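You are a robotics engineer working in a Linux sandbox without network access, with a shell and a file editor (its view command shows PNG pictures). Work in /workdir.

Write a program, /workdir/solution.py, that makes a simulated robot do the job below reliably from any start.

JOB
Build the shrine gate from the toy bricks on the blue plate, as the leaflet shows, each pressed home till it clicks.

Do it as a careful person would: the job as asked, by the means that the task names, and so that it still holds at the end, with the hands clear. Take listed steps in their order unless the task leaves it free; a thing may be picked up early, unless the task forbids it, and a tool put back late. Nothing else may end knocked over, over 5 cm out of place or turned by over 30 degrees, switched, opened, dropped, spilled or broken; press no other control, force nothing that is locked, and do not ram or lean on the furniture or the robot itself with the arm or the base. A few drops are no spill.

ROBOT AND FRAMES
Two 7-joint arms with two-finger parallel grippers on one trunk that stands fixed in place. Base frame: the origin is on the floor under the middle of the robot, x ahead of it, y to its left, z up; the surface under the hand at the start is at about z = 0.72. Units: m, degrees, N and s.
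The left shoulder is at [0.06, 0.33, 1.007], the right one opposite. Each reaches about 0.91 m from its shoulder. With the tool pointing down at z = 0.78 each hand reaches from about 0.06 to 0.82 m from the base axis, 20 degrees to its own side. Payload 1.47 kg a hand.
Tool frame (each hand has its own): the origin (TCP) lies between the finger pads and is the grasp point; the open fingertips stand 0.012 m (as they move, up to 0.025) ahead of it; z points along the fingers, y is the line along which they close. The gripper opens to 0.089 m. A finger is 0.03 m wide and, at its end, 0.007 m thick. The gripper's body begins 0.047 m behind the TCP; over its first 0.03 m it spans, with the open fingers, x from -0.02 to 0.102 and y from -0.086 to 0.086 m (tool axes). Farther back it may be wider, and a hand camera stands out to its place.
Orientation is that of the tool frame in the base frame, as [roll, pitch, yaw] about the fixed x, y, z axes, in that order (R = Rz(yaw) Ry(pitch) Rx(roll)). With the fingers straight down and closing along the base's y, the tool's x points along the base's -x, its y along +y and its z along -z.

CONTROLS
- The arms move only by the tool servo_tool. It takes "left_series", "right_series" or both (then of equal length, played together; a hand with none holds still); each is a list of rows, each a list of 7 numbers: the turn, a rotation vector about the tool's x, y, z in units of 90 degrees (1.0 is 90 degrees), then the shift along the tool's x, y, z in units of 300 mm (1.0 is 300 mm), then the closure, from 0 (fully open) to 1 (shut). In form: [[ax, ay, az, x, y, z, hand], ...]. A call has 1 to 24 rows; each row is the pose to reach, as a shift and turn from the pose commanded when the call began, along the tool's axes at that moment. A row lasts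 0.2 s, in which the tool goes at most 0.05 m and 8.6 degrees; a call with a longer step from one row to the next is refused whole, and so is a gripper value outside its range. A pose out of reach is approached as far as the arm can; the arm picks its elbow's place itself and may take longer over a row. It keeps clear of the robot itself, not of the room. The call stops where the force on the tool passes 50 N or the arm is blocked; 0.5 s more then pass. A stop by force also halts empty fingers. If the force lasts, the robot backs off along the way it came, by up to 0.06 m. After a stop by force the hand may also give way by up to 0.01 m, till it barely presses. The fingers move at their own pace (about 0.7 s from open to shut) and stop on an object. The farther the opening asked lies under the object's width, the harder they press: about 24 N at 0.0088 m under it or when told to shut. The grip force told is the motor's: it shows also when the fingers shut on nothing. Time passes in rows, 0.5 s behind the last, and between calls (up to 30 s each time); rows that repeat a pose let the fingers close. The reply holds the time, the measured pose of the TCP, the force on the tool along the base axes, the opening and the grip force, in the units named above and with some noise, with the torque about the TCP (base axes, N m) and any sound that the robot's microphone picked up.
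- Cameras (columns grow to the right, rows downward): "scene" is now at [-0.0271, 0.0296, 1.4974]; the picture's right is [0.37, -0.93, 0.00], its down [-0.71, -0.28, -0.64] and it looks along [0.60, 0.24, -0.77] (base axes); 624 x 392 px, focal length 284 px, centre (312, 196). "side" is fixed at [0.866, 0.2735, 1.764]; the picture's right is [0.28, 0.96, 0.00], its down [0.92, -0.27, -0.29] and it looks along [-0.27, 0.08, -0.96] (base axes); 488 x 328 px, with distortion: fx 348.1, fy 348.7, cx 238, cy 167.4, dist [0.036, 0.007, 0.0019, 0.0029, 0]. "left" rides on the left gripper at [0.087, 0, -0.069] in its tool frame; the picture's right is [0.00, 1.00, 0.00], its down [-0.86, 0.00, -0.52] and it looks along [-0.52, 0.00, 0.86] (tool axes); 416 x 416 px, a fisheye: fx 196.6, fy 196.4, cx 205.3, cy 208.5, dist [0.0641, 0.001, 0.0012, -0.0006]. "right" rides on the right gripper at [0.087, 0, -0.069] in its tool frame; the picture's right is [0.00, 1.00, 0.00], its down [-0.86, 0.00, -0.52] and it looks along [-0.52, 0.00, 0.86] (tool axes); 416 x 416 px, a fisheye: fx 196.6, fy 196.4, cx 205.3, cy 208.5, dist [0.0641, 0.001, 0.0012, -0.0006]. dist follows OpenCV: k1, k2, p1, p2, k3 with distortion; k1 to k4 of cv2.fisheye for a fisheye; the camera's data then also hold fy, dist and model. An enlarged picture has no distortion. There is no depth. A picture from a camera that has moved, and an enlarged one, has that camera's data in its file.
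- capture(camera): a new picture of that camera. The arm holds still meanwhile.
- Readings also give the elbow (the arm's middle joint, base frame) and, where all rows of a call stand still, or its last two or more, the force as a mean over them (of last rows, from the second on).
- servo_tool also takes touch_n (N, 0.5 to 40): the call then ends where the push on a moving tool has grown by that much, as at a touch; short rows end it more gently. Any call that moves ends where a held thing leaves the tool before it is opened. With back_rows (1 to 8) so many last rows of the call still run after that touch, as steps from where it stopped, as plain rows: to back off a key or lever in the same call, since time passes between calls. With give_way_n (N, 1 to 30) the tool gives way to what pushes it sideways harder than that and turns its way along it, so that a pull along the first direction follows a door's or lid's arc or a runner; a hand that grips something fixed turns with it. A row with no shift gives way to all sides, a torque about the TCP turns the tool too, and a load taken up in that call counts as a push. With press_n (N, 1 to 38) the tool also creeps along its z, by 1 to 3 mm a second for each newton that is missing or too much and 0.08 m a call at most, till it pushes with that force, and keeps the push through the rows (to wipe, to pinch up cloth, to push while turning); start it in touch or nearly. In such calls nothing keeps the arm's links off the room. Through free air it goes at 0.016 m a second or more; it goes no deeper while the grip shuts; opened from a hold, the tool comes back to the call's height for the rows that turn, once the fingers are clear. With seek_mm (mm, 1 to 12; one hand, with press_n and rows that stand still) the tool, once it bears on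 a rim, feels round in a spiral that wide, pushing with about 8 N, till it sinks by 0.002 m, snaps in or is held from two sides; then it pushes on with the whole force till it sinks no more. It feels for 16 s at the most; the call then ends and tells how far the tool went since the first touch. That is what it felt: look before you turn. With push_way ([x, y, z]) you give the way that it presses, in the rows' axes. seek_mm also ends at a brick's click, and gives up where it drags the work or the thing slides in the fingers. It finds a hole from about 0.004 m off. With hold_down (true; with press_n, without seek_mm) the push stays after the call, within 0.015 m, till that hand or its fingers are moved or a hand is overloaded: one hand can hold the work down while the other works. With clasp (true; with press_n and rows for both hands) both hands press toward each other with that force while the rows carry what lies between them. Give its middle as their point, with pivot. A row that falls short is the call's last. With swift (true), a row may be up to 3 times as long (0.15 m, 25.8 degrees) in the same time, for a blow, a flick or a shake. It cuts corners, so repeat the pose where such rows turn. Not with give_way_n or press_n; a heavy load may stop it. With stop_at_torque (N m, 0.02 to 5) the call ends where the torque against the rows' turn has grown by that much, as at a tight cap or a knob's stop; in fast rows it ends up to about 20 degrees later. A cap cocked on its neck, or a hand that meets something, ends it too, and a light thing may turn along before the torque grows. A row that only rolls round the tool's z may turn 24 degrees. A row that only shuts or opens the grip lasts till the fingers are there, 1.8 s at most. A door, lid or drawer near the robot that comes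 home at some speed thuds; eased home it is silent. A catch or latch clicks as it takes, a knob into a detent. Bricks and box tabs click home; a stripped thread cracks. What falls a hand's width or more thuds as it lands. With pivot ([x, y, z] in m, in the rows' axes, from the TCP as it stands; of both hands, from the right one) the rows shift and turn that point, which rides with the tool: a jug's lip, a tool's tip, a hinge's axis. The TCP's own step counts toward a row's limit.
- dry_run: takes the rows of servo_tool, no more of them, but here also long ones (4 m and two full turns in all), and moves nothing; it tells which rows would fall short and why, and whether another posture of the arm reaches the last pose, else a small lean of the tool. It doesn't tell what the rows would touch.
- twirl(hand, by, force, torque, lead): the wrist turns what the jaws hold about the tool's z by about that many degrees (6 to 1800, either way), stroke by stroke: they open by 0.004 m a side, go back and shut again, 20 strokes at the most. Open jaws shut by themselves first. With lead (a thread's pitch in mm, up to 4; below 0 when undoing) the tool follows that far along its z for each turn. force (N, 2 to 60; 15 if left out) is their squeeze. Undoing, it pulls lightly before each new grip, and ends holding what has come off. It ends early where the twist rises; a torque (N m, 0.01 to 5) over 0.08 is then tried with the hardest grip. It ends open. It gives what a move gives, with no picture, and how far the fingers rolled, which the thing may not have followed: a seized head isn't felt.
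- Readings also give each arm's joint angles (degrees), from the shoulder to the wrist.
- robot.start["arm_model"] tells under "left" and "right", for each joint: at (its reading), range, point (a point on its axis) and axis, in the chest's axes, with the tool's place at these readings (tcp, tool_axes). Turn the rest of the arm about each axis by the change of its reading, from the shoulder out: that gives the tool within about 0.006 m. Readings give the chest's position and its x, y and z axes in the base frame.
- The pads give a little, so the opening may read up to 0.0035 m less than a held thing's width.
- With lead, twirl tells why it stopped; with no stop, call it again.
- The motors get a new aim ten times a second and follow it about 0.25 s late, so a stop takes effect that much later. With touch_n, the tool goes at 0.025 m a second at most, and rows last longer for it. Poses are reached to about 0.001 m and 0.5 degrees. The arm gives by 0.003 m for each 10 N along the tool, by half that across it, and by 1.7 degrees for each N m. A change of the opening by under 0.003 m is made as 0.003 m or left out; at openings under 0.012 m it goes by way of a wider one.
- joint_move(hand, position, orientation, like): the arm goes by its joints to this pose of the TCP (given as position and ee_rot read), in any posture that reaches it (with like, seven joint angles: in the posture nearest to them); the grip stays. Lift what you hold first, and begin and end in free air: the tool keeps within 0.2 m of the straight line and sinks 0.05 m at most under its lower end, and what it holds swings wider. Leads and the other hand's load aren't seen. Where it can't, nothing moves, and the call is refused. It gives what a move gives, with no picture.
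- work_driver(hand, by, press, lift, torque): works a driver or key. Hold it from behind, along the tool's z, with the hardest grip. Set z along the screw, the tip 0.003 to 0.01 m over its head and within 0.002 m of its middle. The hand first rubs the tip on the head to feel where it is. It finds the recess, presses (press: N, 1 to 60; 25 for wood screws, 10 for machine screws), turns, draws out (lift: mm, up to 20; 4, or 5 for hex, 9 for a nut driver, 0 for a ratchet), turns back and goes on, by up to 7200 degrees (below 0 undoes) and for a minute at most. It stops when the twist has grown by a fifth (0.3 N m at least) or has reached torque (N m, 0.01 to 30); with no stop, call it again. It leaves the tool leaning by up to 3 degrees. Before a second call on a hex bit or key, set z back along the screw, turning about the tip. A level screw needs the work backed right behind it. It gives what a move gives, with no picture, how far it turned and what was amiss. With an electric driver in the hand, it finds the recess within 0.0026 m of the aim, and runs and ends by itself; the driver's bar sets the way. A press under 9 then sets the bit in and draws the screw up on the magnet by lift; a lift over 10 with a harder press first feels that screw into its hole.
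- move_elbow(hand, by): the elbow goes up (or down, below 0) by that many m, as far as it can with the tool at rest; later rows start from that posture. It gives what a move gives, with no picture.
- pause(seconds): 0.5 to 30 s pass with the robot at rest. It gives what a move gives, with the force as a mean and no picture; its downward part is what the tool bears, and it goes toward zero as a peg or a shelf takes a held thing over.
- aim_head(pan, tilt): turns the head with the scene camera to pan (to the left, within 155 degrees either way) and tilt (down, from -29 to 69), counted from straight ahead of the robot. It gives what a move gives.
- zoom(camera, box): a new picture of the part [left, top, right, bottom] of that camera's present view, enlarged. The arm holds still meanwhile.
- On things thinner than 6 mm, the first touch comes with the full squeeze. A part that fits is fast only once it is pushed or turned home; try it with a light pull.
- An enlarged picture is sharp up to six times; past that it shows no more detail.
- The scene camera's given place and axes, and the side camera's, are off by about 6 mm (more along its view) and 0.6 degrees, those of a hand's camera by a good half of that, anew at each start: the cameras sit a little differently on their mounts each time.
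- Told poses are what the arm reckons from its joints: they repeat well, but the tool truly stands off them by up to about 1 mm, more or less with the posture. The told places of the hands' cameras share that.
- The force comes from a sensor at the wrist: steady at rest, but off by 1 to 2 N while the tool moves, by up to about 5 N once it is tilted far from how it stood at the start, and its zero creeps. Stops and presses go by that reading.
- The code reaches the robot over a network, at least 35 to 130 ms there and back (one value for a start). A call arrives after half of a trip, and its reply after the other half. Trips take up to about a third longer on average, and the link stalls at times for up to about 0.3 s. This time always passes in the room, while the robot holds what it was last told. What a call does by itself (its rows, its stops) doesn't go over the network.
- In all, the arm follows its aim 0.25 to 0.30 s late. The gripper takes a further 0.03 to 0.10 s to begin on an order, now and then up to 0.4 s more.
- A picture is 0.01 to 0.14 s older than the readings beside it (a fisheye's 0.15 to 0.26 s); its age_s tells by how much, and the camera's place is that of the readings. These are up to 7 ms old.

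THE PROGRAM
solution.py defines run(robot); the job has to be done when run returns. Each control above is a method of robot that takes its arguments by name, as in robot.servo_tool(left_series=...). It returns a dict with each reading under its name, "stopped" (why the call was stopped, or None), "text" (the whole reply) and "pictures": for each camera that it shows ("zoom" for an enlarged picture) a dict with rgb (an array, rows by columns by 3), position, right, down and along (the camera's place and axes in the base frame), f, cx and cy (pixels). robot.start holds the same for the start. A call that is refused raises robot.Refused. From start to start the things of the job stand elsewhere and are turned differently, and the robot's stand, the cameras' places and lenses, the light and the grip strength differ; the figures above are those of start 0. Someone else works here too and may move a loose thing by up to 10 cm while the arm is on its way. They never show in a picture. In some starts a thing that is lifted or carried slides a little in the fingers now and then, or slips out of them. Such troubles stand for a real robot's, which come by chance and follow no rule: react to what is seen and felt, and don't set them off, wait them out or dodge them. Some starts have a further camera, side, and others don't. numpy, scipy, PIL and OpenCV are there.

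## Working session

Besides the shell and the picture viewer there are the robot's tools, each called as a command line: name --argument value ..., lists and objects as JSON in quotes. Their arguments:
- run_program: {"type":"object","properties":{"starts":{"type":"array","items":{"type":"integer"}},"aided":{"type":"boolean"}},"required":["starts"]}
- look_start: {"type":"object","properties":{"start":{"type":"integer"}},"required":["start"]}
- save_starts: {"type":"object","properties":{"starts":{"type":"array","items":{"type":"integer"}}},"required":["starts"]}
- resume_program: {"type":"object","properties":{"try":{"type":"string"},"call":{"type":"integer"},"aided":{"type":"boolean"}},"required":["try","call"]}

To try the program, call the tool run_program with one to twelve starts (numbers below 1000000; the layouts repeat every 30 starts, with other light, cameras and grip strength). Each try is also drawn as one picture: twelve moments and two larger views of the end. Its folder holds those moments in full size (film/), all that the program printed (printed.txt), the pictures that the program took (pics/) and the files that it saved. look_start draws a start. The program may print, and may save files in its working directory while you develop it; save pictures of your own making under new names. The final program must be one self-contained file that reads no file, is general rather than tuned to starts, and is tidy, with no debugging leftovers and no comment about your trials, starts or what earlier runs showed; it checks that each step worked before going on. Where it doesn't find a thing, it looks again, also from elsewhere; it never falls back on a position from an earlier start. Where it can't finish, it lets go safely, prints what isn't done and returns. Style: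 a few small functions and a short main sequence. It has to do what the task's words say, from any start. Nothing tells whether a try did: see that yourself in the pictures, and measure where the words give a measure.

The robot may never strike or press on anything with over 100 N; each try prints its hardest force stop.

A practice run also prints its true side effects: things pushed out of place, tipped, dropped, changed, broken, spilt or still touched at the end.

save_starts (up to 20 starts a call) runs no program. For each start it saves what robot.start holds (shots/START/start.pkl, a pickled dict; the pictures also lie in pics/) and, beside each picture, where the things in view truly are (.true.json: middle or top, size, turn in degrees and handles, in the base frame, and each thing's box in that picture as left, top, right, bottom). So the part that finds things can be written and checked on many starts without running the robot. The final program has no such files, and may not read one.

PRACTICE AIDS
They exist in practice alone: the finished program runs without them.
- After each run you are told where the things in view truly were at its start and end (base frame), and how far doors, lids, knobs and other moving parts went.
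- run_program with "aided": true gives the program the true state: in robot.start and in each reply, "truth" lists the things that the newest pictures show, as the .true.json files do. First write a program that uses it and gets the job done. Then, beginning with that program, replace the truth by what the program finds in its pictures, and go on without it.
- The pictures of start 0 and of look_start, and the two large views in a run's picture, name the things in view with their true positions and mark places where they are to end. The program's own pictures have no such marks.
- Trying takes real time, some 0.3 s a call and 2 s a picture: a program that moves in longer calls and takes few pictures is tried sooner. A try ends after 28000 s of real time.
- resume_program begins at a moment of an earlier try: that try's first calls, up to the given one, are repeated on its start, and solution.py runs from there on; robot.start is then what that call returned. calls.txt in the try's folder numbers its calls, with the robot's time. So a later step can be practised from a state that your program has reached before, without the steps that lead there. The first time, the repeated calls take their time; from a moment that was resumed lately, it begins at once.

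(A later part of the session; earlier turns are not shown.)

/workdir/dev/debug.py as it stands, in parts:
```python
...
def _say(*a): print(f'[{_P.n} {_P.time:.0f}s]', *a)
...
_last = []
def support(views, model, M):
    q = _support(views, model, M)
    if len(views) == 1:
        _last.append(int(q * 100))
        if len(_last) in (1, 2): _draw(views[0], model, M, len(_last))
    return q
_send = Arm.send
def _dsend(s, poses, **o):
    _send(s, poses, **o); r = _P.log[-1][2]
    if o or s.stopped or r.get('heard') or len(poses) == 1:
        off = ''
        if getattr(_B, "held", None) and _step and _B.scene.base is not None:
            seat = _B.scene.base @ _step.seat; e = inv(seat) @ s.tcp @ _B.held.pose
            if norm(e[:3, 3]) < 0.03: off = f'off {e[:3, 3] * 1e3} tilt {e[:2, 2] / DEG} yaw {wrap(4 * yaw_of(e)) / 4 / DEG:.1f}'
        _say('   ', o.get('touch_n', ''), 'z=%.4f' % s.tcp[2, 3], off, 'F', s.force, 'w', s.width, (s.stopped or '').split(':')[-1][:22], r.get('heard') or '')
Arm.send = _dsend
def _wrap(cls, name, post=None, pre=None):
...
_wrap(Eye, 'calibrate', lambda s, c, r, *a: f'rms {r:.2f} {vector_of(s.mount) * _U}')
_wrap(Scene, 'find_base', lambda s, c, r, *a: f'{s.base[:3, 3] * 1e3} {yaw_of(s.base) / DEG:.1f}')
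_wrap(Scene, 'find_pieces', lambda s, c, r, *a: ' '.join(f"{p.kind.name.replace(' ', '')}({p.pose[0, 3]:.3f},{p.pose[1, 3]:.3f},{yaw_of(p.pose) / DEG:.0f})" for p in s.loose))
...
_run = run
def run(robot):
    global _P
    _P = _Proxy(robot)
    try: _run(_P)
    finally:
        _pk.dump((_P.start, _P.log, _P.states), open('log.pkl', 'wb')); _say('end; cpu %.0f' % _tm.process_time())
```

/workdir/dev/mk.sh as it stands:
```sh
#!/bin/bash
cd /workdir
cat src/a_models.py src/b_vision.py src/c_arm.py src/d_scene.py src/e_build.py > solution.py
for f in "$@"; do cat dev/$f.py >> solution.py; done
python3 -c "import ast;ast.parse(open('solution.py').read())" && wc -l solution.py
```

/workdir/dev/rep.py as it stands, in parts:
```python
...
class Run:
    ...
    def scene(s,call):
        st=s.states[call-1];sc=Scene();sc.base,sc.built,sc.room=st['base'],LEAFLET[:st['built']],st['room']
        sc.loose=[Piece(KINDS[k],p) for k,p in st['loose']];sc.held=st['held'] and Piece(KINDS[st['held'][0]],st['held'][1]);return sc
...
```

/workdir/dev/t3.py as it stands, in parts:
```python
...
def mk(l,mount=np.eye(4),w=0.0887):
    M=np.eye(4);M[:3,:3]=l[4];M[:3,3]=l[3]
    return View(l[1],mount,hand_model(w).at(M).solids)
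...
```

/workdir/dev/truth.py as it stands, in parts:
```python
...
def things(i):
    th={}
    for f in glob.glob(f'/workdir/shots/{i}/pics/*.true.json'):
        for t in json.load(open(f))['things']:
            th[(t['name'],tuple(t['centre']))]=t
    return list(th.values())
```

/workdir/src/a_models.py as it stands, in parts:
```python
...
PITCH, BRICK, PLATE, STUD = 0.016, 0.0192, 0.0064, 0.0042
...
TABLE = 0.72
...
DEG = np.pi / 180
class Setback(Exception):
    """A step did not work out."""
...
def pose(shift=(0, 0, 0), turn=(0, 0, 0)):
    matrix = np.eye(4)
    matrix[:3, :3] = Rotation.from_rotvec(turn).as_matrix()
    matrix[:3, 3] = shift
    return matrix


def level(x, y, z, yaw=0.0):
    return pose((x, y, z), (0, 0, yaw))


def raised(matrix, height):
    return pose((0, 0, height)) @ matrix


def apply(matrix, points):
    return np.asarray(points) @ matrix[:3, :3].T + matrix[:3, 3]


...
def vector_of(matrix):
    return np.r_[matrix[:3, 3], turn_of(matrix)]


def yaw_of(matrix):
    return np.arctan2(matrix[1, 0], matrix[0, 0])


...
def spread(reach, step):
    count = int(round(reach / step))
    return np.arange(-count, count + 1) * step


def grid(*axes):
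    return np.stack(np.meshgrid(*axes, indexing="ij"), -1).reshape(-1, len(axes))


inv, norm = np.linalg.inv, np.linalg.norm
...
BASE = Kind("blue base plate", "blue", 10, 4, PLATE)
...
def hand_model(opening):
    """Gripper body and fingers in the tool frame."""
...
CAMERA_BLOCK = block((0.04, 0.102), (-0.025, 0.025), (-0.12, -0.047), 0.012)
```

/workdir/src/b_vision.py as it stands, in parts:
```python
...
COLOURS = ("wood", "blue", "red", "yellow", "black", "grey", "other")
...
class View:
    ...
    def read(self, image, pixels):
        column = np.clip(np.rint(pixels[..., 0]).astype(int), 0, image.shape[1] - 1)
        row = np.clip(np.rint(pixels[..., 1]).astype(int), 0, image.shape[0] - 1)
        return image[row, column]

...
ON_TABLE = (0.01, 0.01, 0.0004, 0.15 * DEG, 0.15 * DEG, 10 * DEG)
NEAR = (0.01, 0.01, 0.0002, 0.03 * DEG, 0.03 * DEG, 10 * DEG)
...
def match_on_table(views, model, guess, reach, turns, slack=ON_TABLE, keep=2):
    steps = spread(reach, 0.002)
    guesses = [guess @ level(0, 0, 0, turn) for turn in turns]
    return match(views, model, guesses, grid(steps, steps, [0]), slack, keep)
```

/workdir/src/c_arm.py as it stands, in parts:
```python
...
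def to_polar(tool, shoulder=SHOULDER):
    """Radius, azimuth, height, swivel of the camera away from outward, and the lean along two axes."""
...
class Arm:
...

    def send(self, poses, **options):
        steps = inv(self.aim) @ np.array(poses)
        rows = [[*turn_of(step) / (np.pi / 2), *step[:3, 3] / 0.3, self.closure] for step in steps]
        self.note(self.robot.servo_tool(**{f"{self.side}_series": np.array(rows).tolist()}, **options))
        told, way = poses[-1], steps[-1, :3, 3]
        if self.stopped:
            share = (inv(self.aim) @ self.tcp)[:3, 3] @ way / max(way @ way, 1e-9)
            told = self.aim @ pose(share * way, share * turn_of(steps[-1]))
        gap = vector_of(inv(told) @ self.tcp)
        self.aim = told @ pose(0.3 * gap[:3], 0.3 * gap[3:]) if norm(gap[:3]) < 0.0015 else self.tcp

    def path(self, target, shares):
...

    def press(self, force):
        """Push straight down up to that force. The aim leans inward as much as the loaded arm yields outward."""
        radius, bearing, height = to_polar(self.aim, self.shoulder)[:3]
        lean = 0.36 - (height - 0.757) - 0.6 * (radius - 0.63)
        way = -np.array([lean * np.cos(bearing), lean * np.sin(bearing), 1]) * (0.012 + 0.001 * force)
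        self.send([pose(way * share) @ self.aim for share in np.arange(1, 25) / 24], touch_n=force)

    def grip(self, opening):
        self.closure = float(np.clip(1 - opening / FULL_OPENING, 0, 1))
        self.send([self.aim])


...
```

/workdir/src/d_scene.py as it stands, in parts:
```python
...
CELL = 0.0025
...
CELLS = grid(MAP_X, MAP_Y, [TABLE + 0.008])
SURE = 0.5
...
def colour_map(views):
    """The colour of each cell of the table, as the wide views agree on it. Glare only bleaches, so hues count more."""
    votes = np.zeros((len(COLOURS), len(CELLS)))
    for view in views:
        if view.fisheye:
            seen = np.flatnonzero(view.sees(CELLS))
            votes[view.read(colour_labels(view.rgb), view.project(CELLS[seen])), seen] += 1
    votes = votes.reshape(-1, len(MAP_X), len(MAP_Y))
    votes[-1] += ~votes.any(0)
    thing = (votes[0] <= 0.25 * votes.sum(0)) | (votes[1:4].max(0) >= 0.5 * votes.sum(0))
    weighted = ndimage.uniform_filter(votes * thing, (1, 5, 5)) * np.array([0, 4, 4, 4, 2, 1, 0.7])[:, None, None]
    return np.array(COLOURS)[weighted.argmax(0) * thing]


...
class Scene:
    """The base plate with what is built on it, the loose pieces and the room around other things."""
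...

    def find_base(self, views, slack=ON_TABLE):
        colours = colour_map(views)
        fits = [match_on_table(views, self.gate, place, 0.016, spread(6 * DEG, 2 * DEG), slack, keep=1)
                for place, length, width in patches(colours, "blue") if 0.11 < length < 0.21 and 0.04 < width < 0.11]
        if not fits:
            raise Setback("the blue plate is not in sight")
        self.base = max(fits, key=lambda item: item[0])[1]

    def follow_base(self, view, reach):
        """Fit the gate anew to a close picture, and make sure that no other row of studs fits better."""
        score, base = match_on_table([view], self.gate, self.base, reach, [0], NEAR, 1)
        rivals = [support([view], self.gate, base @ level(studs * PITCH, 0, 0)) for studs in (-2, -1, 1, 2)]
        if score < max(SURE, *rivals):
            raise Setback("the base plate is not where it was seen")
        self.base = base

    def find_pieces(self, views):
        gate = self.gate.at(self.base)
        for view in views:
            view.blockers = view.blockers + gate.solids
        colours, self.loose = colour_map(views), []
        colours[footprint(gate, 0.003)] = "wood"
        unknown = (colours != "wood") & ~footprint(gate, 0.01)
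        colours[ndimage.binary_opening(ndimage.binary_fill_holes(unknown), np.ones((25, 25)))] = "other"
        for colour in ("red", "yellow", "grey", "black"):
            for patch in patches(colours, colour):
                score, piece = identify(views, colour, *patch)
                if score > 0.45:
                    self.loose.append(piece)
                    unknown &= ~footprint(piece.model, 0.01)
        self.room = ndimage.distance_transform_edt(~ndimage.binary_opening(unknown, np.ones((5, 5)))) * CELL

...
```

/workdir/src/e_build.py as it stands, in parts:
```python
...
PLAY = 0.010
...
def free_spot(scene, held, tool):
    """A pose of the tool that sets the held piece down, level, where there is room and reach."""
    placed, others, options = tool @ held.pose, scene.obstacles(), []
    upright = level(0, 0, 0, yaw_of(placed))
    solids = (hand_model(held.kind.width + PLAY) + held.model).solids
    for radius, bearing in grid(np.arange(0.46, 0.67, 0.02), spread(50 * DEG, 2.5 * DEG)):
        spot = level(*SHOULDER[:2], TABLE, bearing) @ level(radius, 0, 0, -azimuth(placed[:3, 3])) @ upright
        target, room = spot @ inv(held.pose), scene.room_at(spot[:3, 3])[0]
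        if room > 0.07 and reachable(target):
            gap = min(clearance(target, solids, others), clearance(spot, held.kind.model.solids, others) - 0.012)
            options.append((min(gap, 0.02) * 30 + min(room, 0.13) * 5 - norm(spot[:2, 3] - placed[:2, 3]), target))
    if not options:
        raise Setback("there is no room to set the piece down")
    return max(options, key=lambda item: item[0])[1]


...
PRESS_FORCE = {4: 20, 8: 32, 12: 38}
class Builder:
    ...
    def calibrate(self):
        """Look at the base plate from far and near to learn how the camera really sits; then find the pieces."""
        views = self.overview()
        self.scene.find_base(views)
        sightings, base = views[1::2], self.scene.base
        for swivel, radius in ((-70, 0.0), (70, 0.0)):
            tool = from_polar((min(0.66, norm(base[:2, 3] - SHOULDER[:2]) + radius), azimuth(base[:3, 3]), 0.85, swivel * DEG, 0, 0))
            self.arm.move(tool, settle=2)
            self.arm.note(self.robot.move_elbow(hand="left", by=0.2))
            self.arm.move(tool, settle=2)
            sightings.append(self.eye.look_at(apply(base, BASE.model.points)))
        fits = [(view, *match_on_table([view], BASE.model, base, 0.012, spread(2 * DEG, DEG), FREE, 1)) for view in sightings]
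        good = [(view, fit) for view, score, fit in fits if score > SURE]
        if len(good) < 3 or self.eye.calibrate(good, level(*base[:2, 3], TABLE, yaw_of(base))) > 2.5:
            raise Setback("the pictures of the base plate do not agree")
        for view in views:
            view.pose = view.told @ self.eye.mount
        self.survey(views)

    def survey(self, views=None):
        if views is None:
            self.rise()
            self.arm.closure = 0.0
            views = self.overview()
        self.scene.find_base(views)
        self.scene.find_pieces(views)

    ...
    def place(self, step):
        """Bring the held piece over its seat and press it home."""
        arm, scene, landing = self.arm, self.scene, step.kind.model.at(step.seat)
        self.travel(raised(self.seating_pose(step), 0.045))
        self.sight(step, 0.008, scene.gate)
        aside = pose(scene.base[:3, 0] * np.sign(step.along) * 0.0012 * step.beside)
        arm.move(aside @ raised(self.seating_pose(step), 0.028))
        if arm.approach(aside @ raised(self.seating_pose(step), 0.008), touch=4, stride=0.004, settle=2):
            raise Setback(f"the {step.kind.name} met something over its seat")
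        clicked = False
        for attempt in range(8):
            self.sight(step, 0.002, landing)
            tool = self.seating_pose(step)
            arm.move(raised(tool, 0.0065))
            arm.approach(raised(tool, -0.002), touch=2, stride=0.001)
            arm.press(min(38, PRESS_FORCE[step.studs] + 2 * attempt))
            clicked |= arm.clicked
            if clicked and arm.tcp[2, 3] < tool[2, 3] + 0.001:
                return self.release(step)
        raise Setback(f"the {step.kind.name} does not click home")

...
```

View /workdir/dev/m1.png

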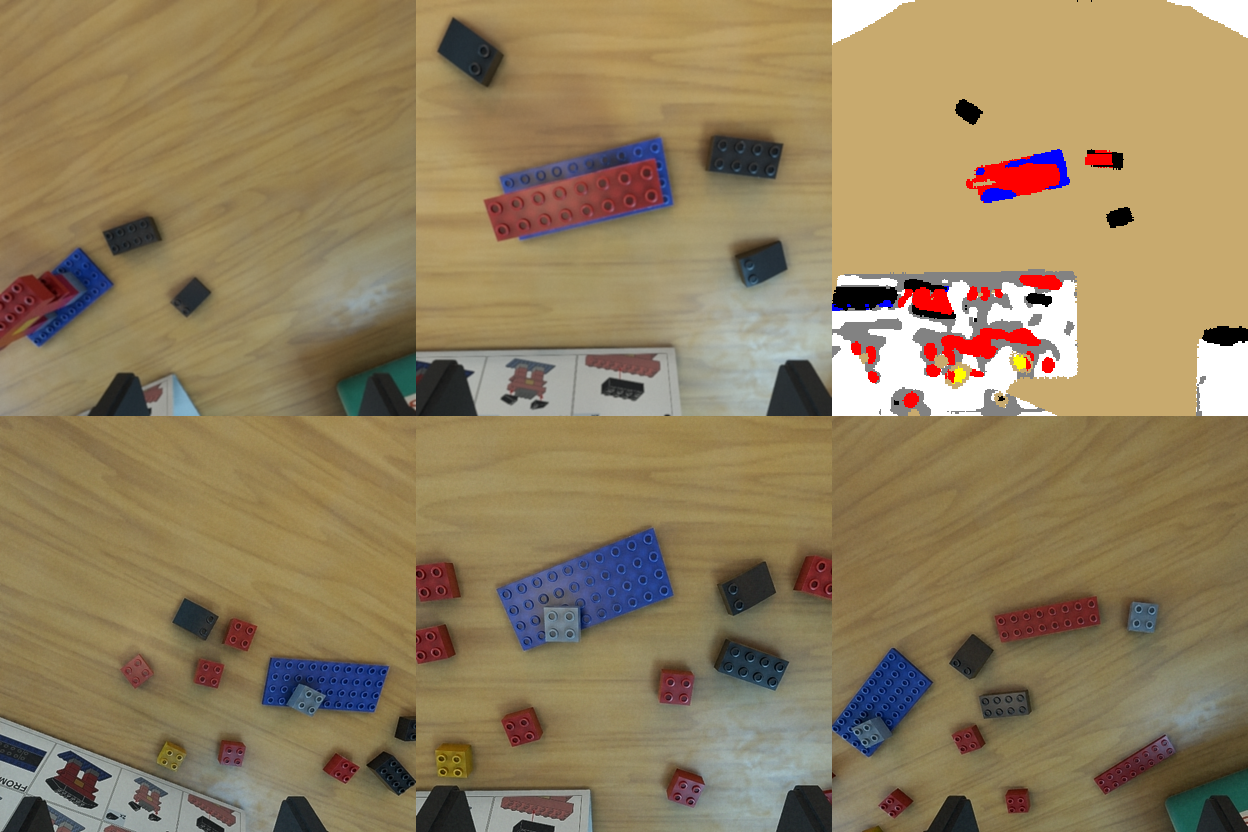

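```bash
cd /workdir && python3 - <<'E'
p='src/d_scene.py';s=open(p).read()
s=s.replace('''    return np.array(COLOURS)[weighted.argmax(0) * thing]
''','''    colours = np.array(COLOURS)[weighted.argmax(0) * thing]
    colours[ndimage.binary_opening(ndimage.binary_fill_holes(thing), np.ones((41, 41)))] = "other"
    return colours


def placements(evidence, kind, margin, step):
    """For each turn, the level pose in which the piece's outline covers most evidence, as (cover, pose), best first."""
    half = np.array([kind.length, kind.width]) / 2 + margin
    offsets, found = spread(norm(half), CELL), []
    for yaw in np.arange(0, 2 * np.pi / kind.symmetry, step):
        inside = (abs(apply(level(0, 0, 0, -yaw), grid(offsets, offsets, [0]))[:, :2]) < half).all(1)
        cover = cv2.filter2D(evidence.astype(np.float32), -1, inside.reshape(len(offsets), -1) / inside.sum())
        found.append((cover.max(), level(*CELLS[cover.argmax(), :2], TABLE, yaw)))
    return sorted(found, key=lambda item: -item[0])
''')
a=s.index("        colours = colour_map(views)\n        fits");b=s.index("    def find_pieces")
s=s[:a]+'''        colours = colour_map(views)
        evidence = np.select([colours == "blue", colours == "wood", colours == "other"], [1, -0.5, 0], 0.2)
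        place = placements(evidence, BASE, 0, 3 * DEG)[0][1]
        score, base = match_on_table(views, self.gate, place, 0.02, spread(8 * DEG, 2 * DEG), keep=1)
        if score < least:
            raise Setback("the blue plate is not in sight")
        self.base = base

    def follow_base(self, view, reach):
        """Fit the gate anew to a close picture. After a wide search, no other row of studs may fit better."""
        score, base = match_on_table([view], self.gate, self.base, reach, [0], NEAR, 1)
        shifts = np.array([(-2, 0), (2, 0), (0, -1), (0, 1)] if reach > 0.005 else []) * PITCH
        if score < max([SURE] + [support([view], self.gate, base @ level(*shift, 0)) - 0.02 for shift in shifts]):
            raise Setback("the base plate is not where it was seen")
        self.base = base

'''+s[b:]
s=s.replace("def find_base(self, views, slack=ON_TABLE):","def find_base(self, views, least=SURE):")
s=s.replace('''        colours[ndimage.binary_opening(ndimage.binary_fill_holes(unknown), np.ones((25, 25)))] = "other"
''','')
open(p,'w').write(s)

p='src/c_arm.py';s=open(p).read()
a=s.index("    def press(self");b=s.index("    def grip(")
s=s[:a]+'''    def press(self, force, floor):
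        """Push straight down in stages till it clicks, the force is reached or the tool sinks under the floor.

        The loaded arm yields upward and outward, so the aim goes down and inward. Tell whether it clicked.
        """
        start, zero, load = self.aim, self.force[2], 0
        radius, bearing, height = to_polar(start, self.shoulder)[:3]
        lean = 0.36 - (height - 0.757) - 0.6 * (radius - 0.63)
        way = -np.array([lean * np.cos(bearing), lean * np.sin(bearing), 1])
        for _ in range(9):
            rest = raised(start, self.tcp[2, 3] - height)
            load += np.clip(force - self.force[2] + zero, 0, 5) * 0.0008
            self.send([pose(way * load) @ rest] * 2)
            if self.clicked or self.force[2] - zero > force - 1 or self.tcp[2, 3] < floor:
                break
        clicked = self.clicked
        self.send([raised(start, self.tcp[2, 3] - height)] * 2)
        return clicked or self.clicked

'''+s[b:]
s=s.replace('''        self.aim = told @ pose(0.3 * gap[:3], 0.3 * gap[3:]) if norm(gap[:3]) < 0.0015 else self.tcp
''','''        if loaded:
            self.aim = told
        else:
            self.aim = told @ pose(0.3 * gap[:3], 0.3 * gap[3:]) if norm(gap[:3]) < 0.0015 else self.tcp
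''').replace("def send(self, poses, **options):","def send(self, poses, loaded=False, **options):")
s=s.replace("self.send([pose(way * load) @ rest] * 2)","self.send([pose(way * load) @ rest] * 2, loaded=True)")
s=s.replace("self.send([raised(start, self.tcp[2, 3] - height)] * 2)","self.send([raised(start, self.tcp[2, 3] - height)] * 2, loaded=True)")
open(p,'w').write(s)

p='src/e_build.py';s=open(p).read()
s=s.replace('''            arm.press(min(38, PRESS_FORCE[step.studs] + 2 * attempt))
            clicked |= arm.clicked
''','''            clicked |= arm.press(36, tool[2, 3] - 0.001)
''')
s=s.replace("self.scene.find_base(views)\n        sightings","self.scene.find_base(views, 0)\n        sightings")
s=s.replace("solids = (hand_model(held.kind.width + PLAY) + held.model).solids","solids = (hand_model(held.kind.width + PLAY) + CAMERA_BLOCK + held.model).solids")
open(p,'w').write(s)
p='dev/debug.py';s=open(p).read()
s=s.replace("_wrap(Scene, 'find_base', lambda s, c, r, *a: f'{s.base[:3, 3] * 1e3} {yaw_of(s.base) / DEG:.1f}')","_wrap(Scene, 'find_base', lambda s, c, r, *a: f'{s.base[:3, 3] * 1e3} {yaw_of(s.base) / DEG:.1f}')")
s=s.replace("    if len(views) == 1:\n        _last.append(int(q * 100))\n        if len(_last) in (1, 2):","    _last.append(int(q * 100))\n    if len(views) == 1:\n        if len(_last) in (1, 2):")
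open(p,'w').write(s)
E
cat > dev/t6.py <<'E'
from rep import *
import t3
_s=t3.support
def sp(*a):
    q=_s(*a);print(round(q,2),end=' ');return q
t3.support=sp
for n,c in (('016_start4',481),('016_start4',380),('016_start4',262),('016_start0',72),('016_start7',141)):
    r=Run(n);vs=r.survey(c);sc=r.scene(c);b=sc.base;t=time.time();sc.find_base(vs);print(n,c,vector_of(inv(b)@sc.base)*U,round(time.time()-t,1))
for s in (0,31,37,42,53,54):
    log=pickle.load(open(f'runs/008_start{s}/log.pkl','rb'));vs=[mk(l) for l in log];sc=Scene();sc.find_base(vs[:6],0)
    print(s,sc.base[:2,3]*1e3,yaw_of(sc.base)/DEG,[(t['centre'],t['yaw']) for t in things(s%30) if 'blue' in t['name']])
E
python3 dev/t6.py
```

```text
0.57 016_start4 481 [ 0.17 -0.45 -0.25  0.11 -0.03 -0.23] 5.6
0.61 016_start4 380 [-0.28 -0.02 -0.33 -0.07 -0.03  0.  ] 4.8
0.6 016_start4 262 [ 2.08  7.14  0.15 -0.14 -0.18  0.52] 4.8
0.7 016_start0 72 [-0.11 -0.06 -0.14 -0.03 -0.01  0.01] 4.2
0.66 016_start7 141 [-0.16 -0.07  0.01 -0.04  0.05 -0.02] 4.4
0.71 0 [697.33 365.67] 110.09400076802785 [([0.696, 0.366, 0.725], 110.0)]
0.51 31 [693.58 344.33] 75.15876302585737 [([0.691, 0.347, 0.725], 75.0)]
0.49 37 [629.34 330.7 ] 98.13922755053608 [([0.63, 0.331, 0.725], 98.0)]
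0.55 42 [662.2  375.54] 86.48051362698473 [([0.666, 0.377, 0.725], 87.0)]
0.63 53 [630.6  303.63] 85.4935284490549 [([0.632, 0.303, 0.725], 85.0)]
0.56 54 [675.37 334.38] 93.51468869151877 [([0.675, 0.333, 0.725], 93.0)]
```

```bash
cd /workdir && sed -i 's/def find_base(self, views, least=SURE):/def find_base(self, views, least=0.4):/' src/d_scene.py && python3 - <<'E'
p='dev/debug.py';s=open(p).read()
s=s.replace("    try: _run(_P)\n    finally:\n","    import sys as _sys\n    _o = _sys.stdout; _sys.stdout = open('dbg.txt', 'w', buffering=1)\n    try: _run(_P)\n    finally:\n")
s=s.replace("_say('end; cpu %.0f' % _tm.process_time())","_say('end; cpu %.0f' % _tm.process_time())\n        _sys.stdout = _o; print(''.join(l[:110].rstrip() + '\\n' for l in open('dbg.txt') if not l.startswith('[')), end='')")
s=s.replace("_say('   ', o.get('touch_n', ''),","_say('   ', o.get('touch_n', 'L' * len(o)),")
open(p,'w').write(s)
E
tail -12 dev/debug.py; dev/mk.sh debug
```

```text
_wrap(Builder, 'put_down', lambda s, c, r, *a: f'{s.scene.loose[-1].pose[:2, 3] * 1e3}')
_approach = Arm.approach
_run = run
def run(robot):
    global _P
    _P = _Proxy(robot)
    import sys as _sys
    _o = _sys.stdout; _sys.stdout = open('dbg.txt', 'w', buffering=1)
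    try: _run(_P)
    finally:
        _pk.dump((_P.start, _P.log, _P.states), open('log.pkl', 'wb')); _say('end; cpu %.0f' % _tm.process_time())
        _sys.stdout = _o; print(''.join(l[:110].rstrip() + '\n' for l in open('dbg.txt') if not l.startswith('[')), end='')
1046 solution.py
```

run_program --starts '[1,4,7,12,15,23]' --aided true

```text
start 1: the program ran to its end; ended at 317 s after 210 calls; force stops 0; side effects: none; picture: runs/017_start1/film.png
truly, at the start (base frame, m): blue base plate middle [0.691, 0.347, 0.725], turned 75.0 degrees; grey two-by-two brick middle [0.629, 0.567, 0.732], turned -98.0 degrees; grey two-by-two brick middle [0.715, 0.034, 0.732], turned -55.0 degrees; red two-by-two brick middle [0.557, 0.438, 0.732], turned -65.0 degrees; red two-by-two brick middle [0.645, 0.689, 0.732], turned -111.0 degrees; red two-by-two brick middle [0.576, 0.291, 0.732], turned -67.0 degrees; red two-by-two brick middle [0.498, 0.208, 0.732], turned -91.0 degrees; red two-by-eight building plate middle [0.481, 0.092, 0.725], turned -81.0 degrees; yellow two-by-two brick middle [0.533, 0.525, 0.732], turned -93.0 degrees; red two-by-two brick middle [0.784, 0.461, 0.732], turned -89.0 degrees; red two-by-two brick middle [0.714, 0.494, 0.732], turned 80.0 degrees; red two-by-eight brick middle [0.701, 0.146, 0.732], turned 97.0 degrees; black two-by-four brick middle [0.63, 0.189, 0.732], turned -74.0 degrees; black two-by-three sloped brick middle [0.591, 0.087, 0.732], turned -94.0 degrees; black two-by-three sloped brick middle [0.739, 0.566, 0.732], turned 73.0 degrees; leaflet middle [0.35, 0.468, 0.853], turned 106.0 degrees
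truly, at the end (base frame, m): blue base plate middle [0.611, 0.536, 0.725], turned 94.0 degrees; grey two-by-two brick middle [0.609, 0.568, 0.738], turned -176.0 degrees; grey two-by-two brick middle [0.613, 0.504, 0.739], turned -86.0 degrees; red two-by-two brick middle [0.557, 0.438, 0.732], turned -65.0 degrees; red two-by-two brick middle [0.645, 0.689, 0.732], turned -111.0 degrees; red two-by-two brick middle [0.576, 0.291, 0.732], turned -67.0 degrees; red two-by-two brick middle [0.498, 0.208, 0.732], turned -91.0 degrees; red two-by-eight building plate middle [0.481, 0.092, 0.725], turned -81.0 degrees; yellow two-by-two brick middle [0.533, 0.525, 0.732], turned -93.0 degrees; red two-by-two brick middle [0.784, 0.461, 0.732], turned -89.0 degrees; red two-by-two brick middle [0.714, 0.494, 0.732], turned 80.0 degrees; red two-by-eight brick middle [0.701, 0.146, 0.732], turned 97.0 degrees; black two-by-four brick middle [0.63, 0.189, 0.732], turned -74.0 degrees; black two-by-three sloped brick middle [0.591, 0.087, 0.732], turned -94.0 degrees; black two-by-three sloped brick middle [0.739, 0.566, 0.732], turned 73.0 degrees; letter block middle [0.32, -0.01, 0.741], turned 165.0 degrees
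Setback: the grey 2x2 brick does not click home.
Setback: no grey 2x2 brick is in sight.
Setback: no grey 2x2 brick is in sight.
Setback: no grey 2x2 brick is in sight.
Setback: no grey 2x2 brick is in sight.
Setback: no grey 2x2 brick is in sight.
Not done: the grey 2x2 brick could not be built in.

start 4: the program ran to its end; ended at 563 s after 367 calls; force stops 1, the hardest at 50 N; side effects: none; picture: runs/017_start4/film.png
truly, at the start (base frame, m): blue base plate middle [0.698, 0.368, 0.725], turned 101.0 degrees; grey two-by-two brick middle [0.601, 0.579, 0.732], turned -108.0 degrees; grey two-by-two brick middle [0.547, 0.134, 0.732], turned -71.0 degrees; red two-by-two brick middle [0.541, 0.429, 0.732], turned -92.0 degrees; red two-by-two brick middle [0.58, 0.659, 0.732], turned -69.0 degrees; red two-by-two brick middle [0.551, 0.333, 0.732], turned -85.0 degrees; red two-by-two brick middle [0.682, 0.233, 0.732], turned -72.0 degrees; red two-by-eight building plate middle [0.455, 0.141, 0.725], turned -93.0 degrees; yellow two-by-two brick middle [0.565, 0.494, 0.732], turned -108.0 degrees; red two-by-two brick middle [0.7, 0.494, 0.732], turned -77.0 degrees; red two-by-two brick middle [0.672, 0.557, 0.732], turned 106.0 degrees; red two-by-eight brick middle [0.71, 0.101, 0.732], turned 76.0 degrees; black two-by-four brick middle [0.61, 0.404, 0.732], turned -74.0 degrees; black two-by-three sloped brick middle [0.607, 0.189, 0.732], turned -70.0 degrees; black two-by-three sloped brick middle [0.799, 0.466, 0.732], turned 55.0 degrees; leaflet middle [0.411, 0.485, 0.853], turned 91.0 degrees
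truly, at the end (base frame, m): blue base plate middle [0.697, 0.367, 0.725], turned 101.0 degrees; grey two-by-two brick middle [0.691, 0.398, 0.738], turned -169.0 degrees; grey two-by-two brick middle [0.703, 0.336, 0.738], turned 11.0 degrees; red two-by-two brick middle [0.703, 0.335, 0.802], turned -169.0 degrees; red two-by-two brick middle [0.703, 0.336, 0.777], turned -169.0 degrees; red two-by-two brick middle [0.691, 0.398, 0.802], turned 11.0 degrees; red two-by-two brick middle [0.703, 0.336, 0.757], turned 11.0 degrees; red two-by-eight building plate middle [0.697, 0.367, 0.789], turned -79.0 degrees; yellow two-by-two brick middle [0.697, 0.367, 0.802], turned -169.0 degrees; red two-by-two brick middle [0.691, 0.398, 0.757], turned -169.0 degrees; red two-by-two brick middle [0.691, 0.398, 0.777], turned 11.0 degrees; red two-by-eight brick middle [0.666, 0.229, 0.735], turned 82.0 degrees; black two-by-four brick middle [0.61, 0.404, 0.732], turned -74.0 degrees; black two-by-three sloped brick middle [0.607, 0.189, 0.732], turned -71.0 degrees; black two-by-three sloped brick middle [0.799, 0.466, 0.732], turned 55.0 degrees; leaflet middle [0.411, 0.485, 0.853], turned 91.0 degrees
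Setback: the move was stopped: stopped in row 8 (left hand): the held thing left the tool; the commanded pose
Setback: no red 2x8 brick is in sight.
Setback: no red 2x8 brick is in sight.
Setback: no red 2x8 brick is in sight.
Setback: no red 2x8 brick is in sight.
Setback: no red 2x8 brick is in sight.
Not done: the red 2x8 brick could not be built in.

start 7: the program ran to its end; ended at 842 s after 492 calls; force stops 0; side effects: gate is still touched; picture: runs/017_start7/film.png
truly, at the start (base frame, m): blue base plate middle [0.63, 0.331, 0.725], turned 98.0 degrees; grey two-by-two brick middle [0.735, 0.468, 0.732], turned -90.0 degrees; grey two-by-two brick middle [0.566, -0.002, 0.732], turned -102.0 degrees; red two-by-two brick middle [0.55, 0.425, 0.732], turned -80.0 degrees; red two-by-two brick middle [0.638, 0.62, 0.732], turned -108.0 degrees; red two-by-two brick middle [0.532, 0.338, 0.732], turned -78.0 degrees; red two-by-two brick middle [0.542, 0.148, 0.732], turned -114.0 degrees; red two-by-eight building plate middle [0.444, 0.132, 0.725], turned -95.0 degrees; yellow two-by-two brick middle [0.62, 0.559, 0.732], turned -103.0 degrees; red two-by-two brick middle [0.803, 0.396, 0.732], turned -55.0 degrees; red two-by-two brick middle [0.579, 0.479, 0.732], turned 79.0 degrees; red two-by-eight brick middle [0.675, 0.122, 0.732], turned 83.0 degrees; black two-by-four brick middle [0.526, 0.26, 0.732], turned -99.0 degrees; black two-by-three sloped brick middle [0.611, 0.092, 0.732], turned -96.0 degrees; black two-by-three sloped brick middle [0.802, 0.575, 0.732], turned 56.0 degrees; leaflet middle [0.381, 0.434, 0.853], turned 91.0 degrees
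truly, at the end (base frame, m): blue base plate middle [0.627, 0.331, 0.725], turned 99.0 degrees; grey two-by-two brick middle [0.622, 0.362, 0.738], turned -171.0 degrees; grey two-by-two brick middle [0.633, 0.299, 0.738], turned 9.0 degrees; red two-by-two brick middle [0.633, 0.299, 0.757], turned -171.0 degrees; red two-by-two brick middle [0.633, 0.299, 0.777], turned -81.0 degrees; red two-by-two brick middle [0.623, 0.362, 0.802], turned 99.0 degrees; red two-by-two brick middle [0.622, 0.362, 0.777], turned -171.0 degrees; red two-by-eight building plate middle [0.628, 0.331, 0.789], turned -81.0 degrees; yellow two-by-two brick middle [0.628, 0.331, 0.802], turned -171.0 degrees; red two-by-two brick middle [0.633, 0.299, 0.802], turned -171.0 degrees; red two-by-two brick middle [0.622, 0.362, 0.757], turned 99.0 degrees; red two-by-eight brick middle [0.628, 0.331, 0.822], turned 99.0 degrees; black two-by-four brick middle [0.628, 0.331, 0.841], turned -81.0 degrees; black two-by-three sloped brick middle [0.618, 0.387, 0.983], turned 99.0 degrees; black two-by-three sloped brick middle [0.802, 0.575, 0.732], turned 56.0 degrees; leaflet middle [0.381, 0.434, 0.853], turned 91.0 degrees
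Setback: no grey 2x2 brick is in sight.
Setback: the black 2x3 slope does not sit in the fingers as it should.
Setback: the black 2x3 slope does not sit in the fingers as it should.
Setback: the black 2x3 slope does not sit in the fingers as it should.
Setback: the black 2x3 slope does not sit in the fingers as it should.
Setback: the black 2x3 slope does not sit in the fingers as it should.
Setback: the black 2x3 slope does not sit in the fingers as it should.
Not done: the black 2x3 slope could not be built in.

start 12: the program ran to its end; ended at 712 s after 467 calls; force stops 0; side effects: none; picture: runs/017_start12/film.png
truly, at the start (base frame, m): blue base plate middle [0.666, 0.377, 0.725], turned 87.0 degrees; grey two-by-two brick middle [0.753, 0.585, 0.732], turned -125.0 degrees; grey two-by-two brick middle [0.705, 0.032, 0.732], turned -86.0 degrees; red two-by-two brick middle [0.524, 0.298, 0.732], turned -116.0 degrees; red two-by-two brick middle [0.588, 0.647, 0.732], turned -91.0 degrees; red two-by-two brick middle [0.59, 0.31, 0.732], turned -91.0 degrees; red two-by-two brick middle [0.562, 0.137, 0.732], turned -123.0 degrees; red two-by-eight building plate middle [0.478, 0.089, 0.725], turned -101.0 degrees; yellow two-by-two brick middle [0.544, 0.415, 0.732], turned -91.0 degrees; red two-by-two brick middle [0.744, 0.474, 0.732], turned -88.0 degrees; red two-by-two brick middle [0.658, 0.538, 0.732], turned 114.0 degrees; red two-by-eight brick middle [0.789, 0.173, 0.732], turned 52.0 degrees; black two-by-four brick middle [0.617, 0.217, 0.732], turned -107.0 degrees; black two-by-three sloped brick middle [0.68, 0.161, 0.732], turned -95.0 degrees; black two-by-three sloped brick middle [0.812, 0.498, 0.732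], turned 84.0 degrees; leaflet middle [0.322, 0.383, 0.853], turned 87.0 degrees
truly, at the end (base frame, m): blue base plate middle [0.664, 0.379, 0.725], turned 89.0 degrees; grey two-by-two brick middle [0.663, 0.347, 0.738], turned -91.0 degrees; grey two-by-two brick middle [0.665, 0.411, 0.738], turned -1.0 degrees; red two-by-two brick middle [0.665, 0.411, 0.776], turned 179.0 degrees; red two-by-two brick middle [0.663, 0.347, 0.802], turned 179.0 degrees; red two-by-two brick middle [0.665, 0.411, 0.757], turned -1.0 degrees; red two-by-two brick middle [0.663, 0.347, 0.777], turned 179.0 degrees; red two-by-eight building plate middle [0.664, 0.379, 0.789], turned -91.0 degrees; yellow two-by-two brick middle [0.664, 0.379, 0.802], turned -91.0 degrees; red two-by-two brick middle [0.665, 0.411, 0.802], turned 179.0 degrees; red two-by-two brick middle [0.663, 0.347, 0.757], turned 179.0 degrees; red two-by-eight brick middle [0.664, 0.379, 0.821], turned 89.0 degrees; black two-by-four brick middle [0.664, 0.379, 0.841], turned -91.0 degrees; black two-by-three sloped brick middle [0.666, 0.436, 0.841], turned 89.0 degrees; black two-by-three sloped brick middle [0.663, 0.323, 0.841], turned -91.0 degrees; leaflet middle [0.322, 0.383, 0.853], turned 87.0 degrees
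Setback: the move was stopped: stopped in row 5 (left hand): the held thing left the tool; the commanded pose
Setback: the move was stopped: stopped in row 9 (left hand): the held thing left the tool; the commanded pose
The shrine gate is built.

start 15: the program ran to its end; ended at 367 s after 185 calls; force stops 0; side effects: gate is still touched; picture: runs/017_start15/film.png
truly, at the start (base frame, m): blue base plate middle [0.625, 0.356, 0.725], turned 83.0 degrees; grey two-by-two brick middle [0.619, 0.565, 0.732], turned -108.0 degrees; grey two-by-two brick middle [0.492, 0.139, 0.732], turned -75.0 degrees; red two-by-two brick middle [0.729, 0.624, 0.732], turned -118.0 degrees; red two-by-two brick middle [0.534, 0.311, 0.732], turned -72.0 degrees; red two-by-two brick middle [0.501, 0.226, 0.732], turned -120.0 degrees; red two-by-eight building plate middle [0.563, 0.034, 0.725], turned -91.0 degrees; yellow two-by-two brick middle [0.556, 0.581, 0.732], turned -108.0 degrees; red two-by-two brick middle [0.702, 0.433, 0.732], turned -109.0 degrees; red two-by-two brick middle [0.682, 0.519, 0.732], turned 126.0 degrees; red two-by-eight brick middle [0.814, 0.113, 0.732], turned 83.0 degrees; black two-by-four brick middle [0.673, 0.204, 0.732], turned -97.0 degrees; black two-by-three sloped brick middle [0.717, 0.099, 0.732], turned -58.0 degrees; black two-by-three sloped brick middle [0.749, 0.508, 0.732], turned 61.0 degrees; leaflet middle [0.37, 0.546, 0.866], turned 158.0 degrees; toy box middle [0.29, -0.062, 0.809], turned 90.0 degrees
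truly, at the end (base frame, m): blue base plate middle [0.625, 0.356, 0.725], turned 83.0 degrees; grey two-by-two brick middle [0.619, 0.565, 0.732], turned -108.0 degrees; grey two-by-two brick middle [0.644, 0.388, 0.981], turned -97.0 degrees; red two-by-two brick middle [0.537, 0.438, 0.732], turned -116.0 degrees; red two-by-two brick middle [0.729, 0.624, 0.732], turned -118.0 degrees; red two-by-two brick middle [0.534, 0.311, 0.732], turned -72.0 degrees; red two-by-two brick middle [0.501, 0.226, 0.732], turned -120.0 degrees; red two-by-eight building plate middle [0.563, 0.034, 0.725], turned -91.0 degrees; yellow two-by-two brick middle [0.556, 0.581, 0.732], turned -108.0 degrees; red two-by-two brick middle [0.702, 0.433, 0.732], turned -109.0 degrees; red two-by-two brick middle [0.682, 0.519, 0.732], turned 126.0 degrees; red two-by-eight brick middle [0.814, 0.113, 0.732], turned 83.0 degrees; black two-by-four brick middle [0.673, 0.204, 0.732], turned -97.0 degrees; black two-by-three sloped brick middle [0.717, 0.099, 0.732], turned -58.0 degrees; black two-by-three sloped brick middle [0.749, 0.508, 0.732], turned 61.0 degrees; leaflet middle [0.368, 0.547, 0.866], turned 158.0 degrees
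Setback: the grey 2x2 brick met something over its seat.
Setback: the grey 2x2 brick met something over its seat.
Setback: the grey 2x2 brick met something over its seat.
Setback: the grey 2x2 brick met something over its seat.
Setback: the grey 2x2 brick met something over its seat.
Setback: the grey 2x2 brick met something over its seat.
Not done: the grey 2x2 brick could not be built in.

start 23: the program ran to its end; ended at 725 s after 476 calls; force stops 0; side effects: none; picture: runs/017_start23/film.png
truly, at the start (base frame, m): blue base plate middle [0.632, 0.303, 0.725], turned 85.0 degrees; grey two-by-two brick middle [0.741, 0.534, 0.732], turned -101.0 degrees; grey two-by-two brick middle [0.57, 0.013, 0.732], turned -82.0 degrees; red two-by-two brick middle [0.583, 0.428, 0.732], turned -75.0 degrees; red two-by-two brick middle [0.69, 0.636, 0.732], turned -94.0 degrees; red two-by-two brick middle [0.523, 0.357, 0.732], turned -89.0 degrees; red two-by-two brick middle [0.592, 0.138, 0.732], turned -68.0 degrees; red two-by-eight building plate middle [0.454, 0.19, 0.725], turned -84.0 degrees; yellow two-by-two brick middle [0.543, 0.52, 0.732], turned -97.0 degrees; red two-by-two brick middle [0.763, 0.474, 0.732], turned -87.0 degrees; red two-by-two brick middle [0.506, 0.433, 0.732], turned 72.0 degrees; red two-by-eight brick middle [0.709, 0.029, 0.732], turned 126.0 degrees; black two-by-four brick middle [0.516, 0.292, 0.732], turned -90.0 degrees; black two-by-three sloped brick middle [0.712, 0.146, 0.732], turned -74.0 degrees; black two-by-three sloped brick middle [0.812, 0.546, 0.732], turned 105.0 degrees; leaflet middle [0.318, 0.557, 0.853], turned 91.0 degrees
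truly, at the end (base frame, m): blue base plate middle [0.631, 0.301, 0.725], turned 85.0 degrees; grey two-by-two brick middle [0.629, 0.27, 0.738], turned 175.0 degrees; grey two-by-two brick middle [0.634, 0.333, 0.738], turned -95.0 degrees; red two-by-two brick middle [0.634, 0.333, 0.757], turned -5.0 degrees; red two-by-two brick middle [0.628, 0.27, 0.802], turned 175.0 degrees; red two-by-two brick middle [0.628, 0.27, 0.776], turned -95.0 degrees; red two-by-two brick middle [0.628, 0.27, 0.757], turned -5.0 degrees; red two-by-eight building plate middle [0.631, 0.301, 0.789], turned -95.0 degrees; yellow two-by-two brick middle [0.631, 0.301, 0.802], turned 175.0 degrees; red two-by-two brick middle [0.634, 0.333, 0.802], turned -5.0 degrees; red two-by-two brick middle [0.634, 0.333, 0.776], turned -5.0 degrees; red two-by-eight brick middle [0.631, 0.301, 0.821], turned 85.0 degrees; black two-by-four brick middle [0.631, 0.301, 0.841], turned -95.0 degrees; black two-by-three sloped brick middle [0.636, 0.357, 0.841], turned 85.0 degrees; black two-by-three sloped brick middle [0.626, 0.246, 0.841], turned -95.0 degrees; toy mallet middle [0.25, -0.264, 0.859], turned 90.0 degrees
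Setback: the grey 2x2 brick is not where it was seen.
Setback: the move was stopped: stopped in row 4 (left hand): the held thing left the tool; the commanded pose
Setback: the move was stopped: stopped in row 4 (left hand): the held thing left the tool; the commanded pose
The shrine gate is built.
```

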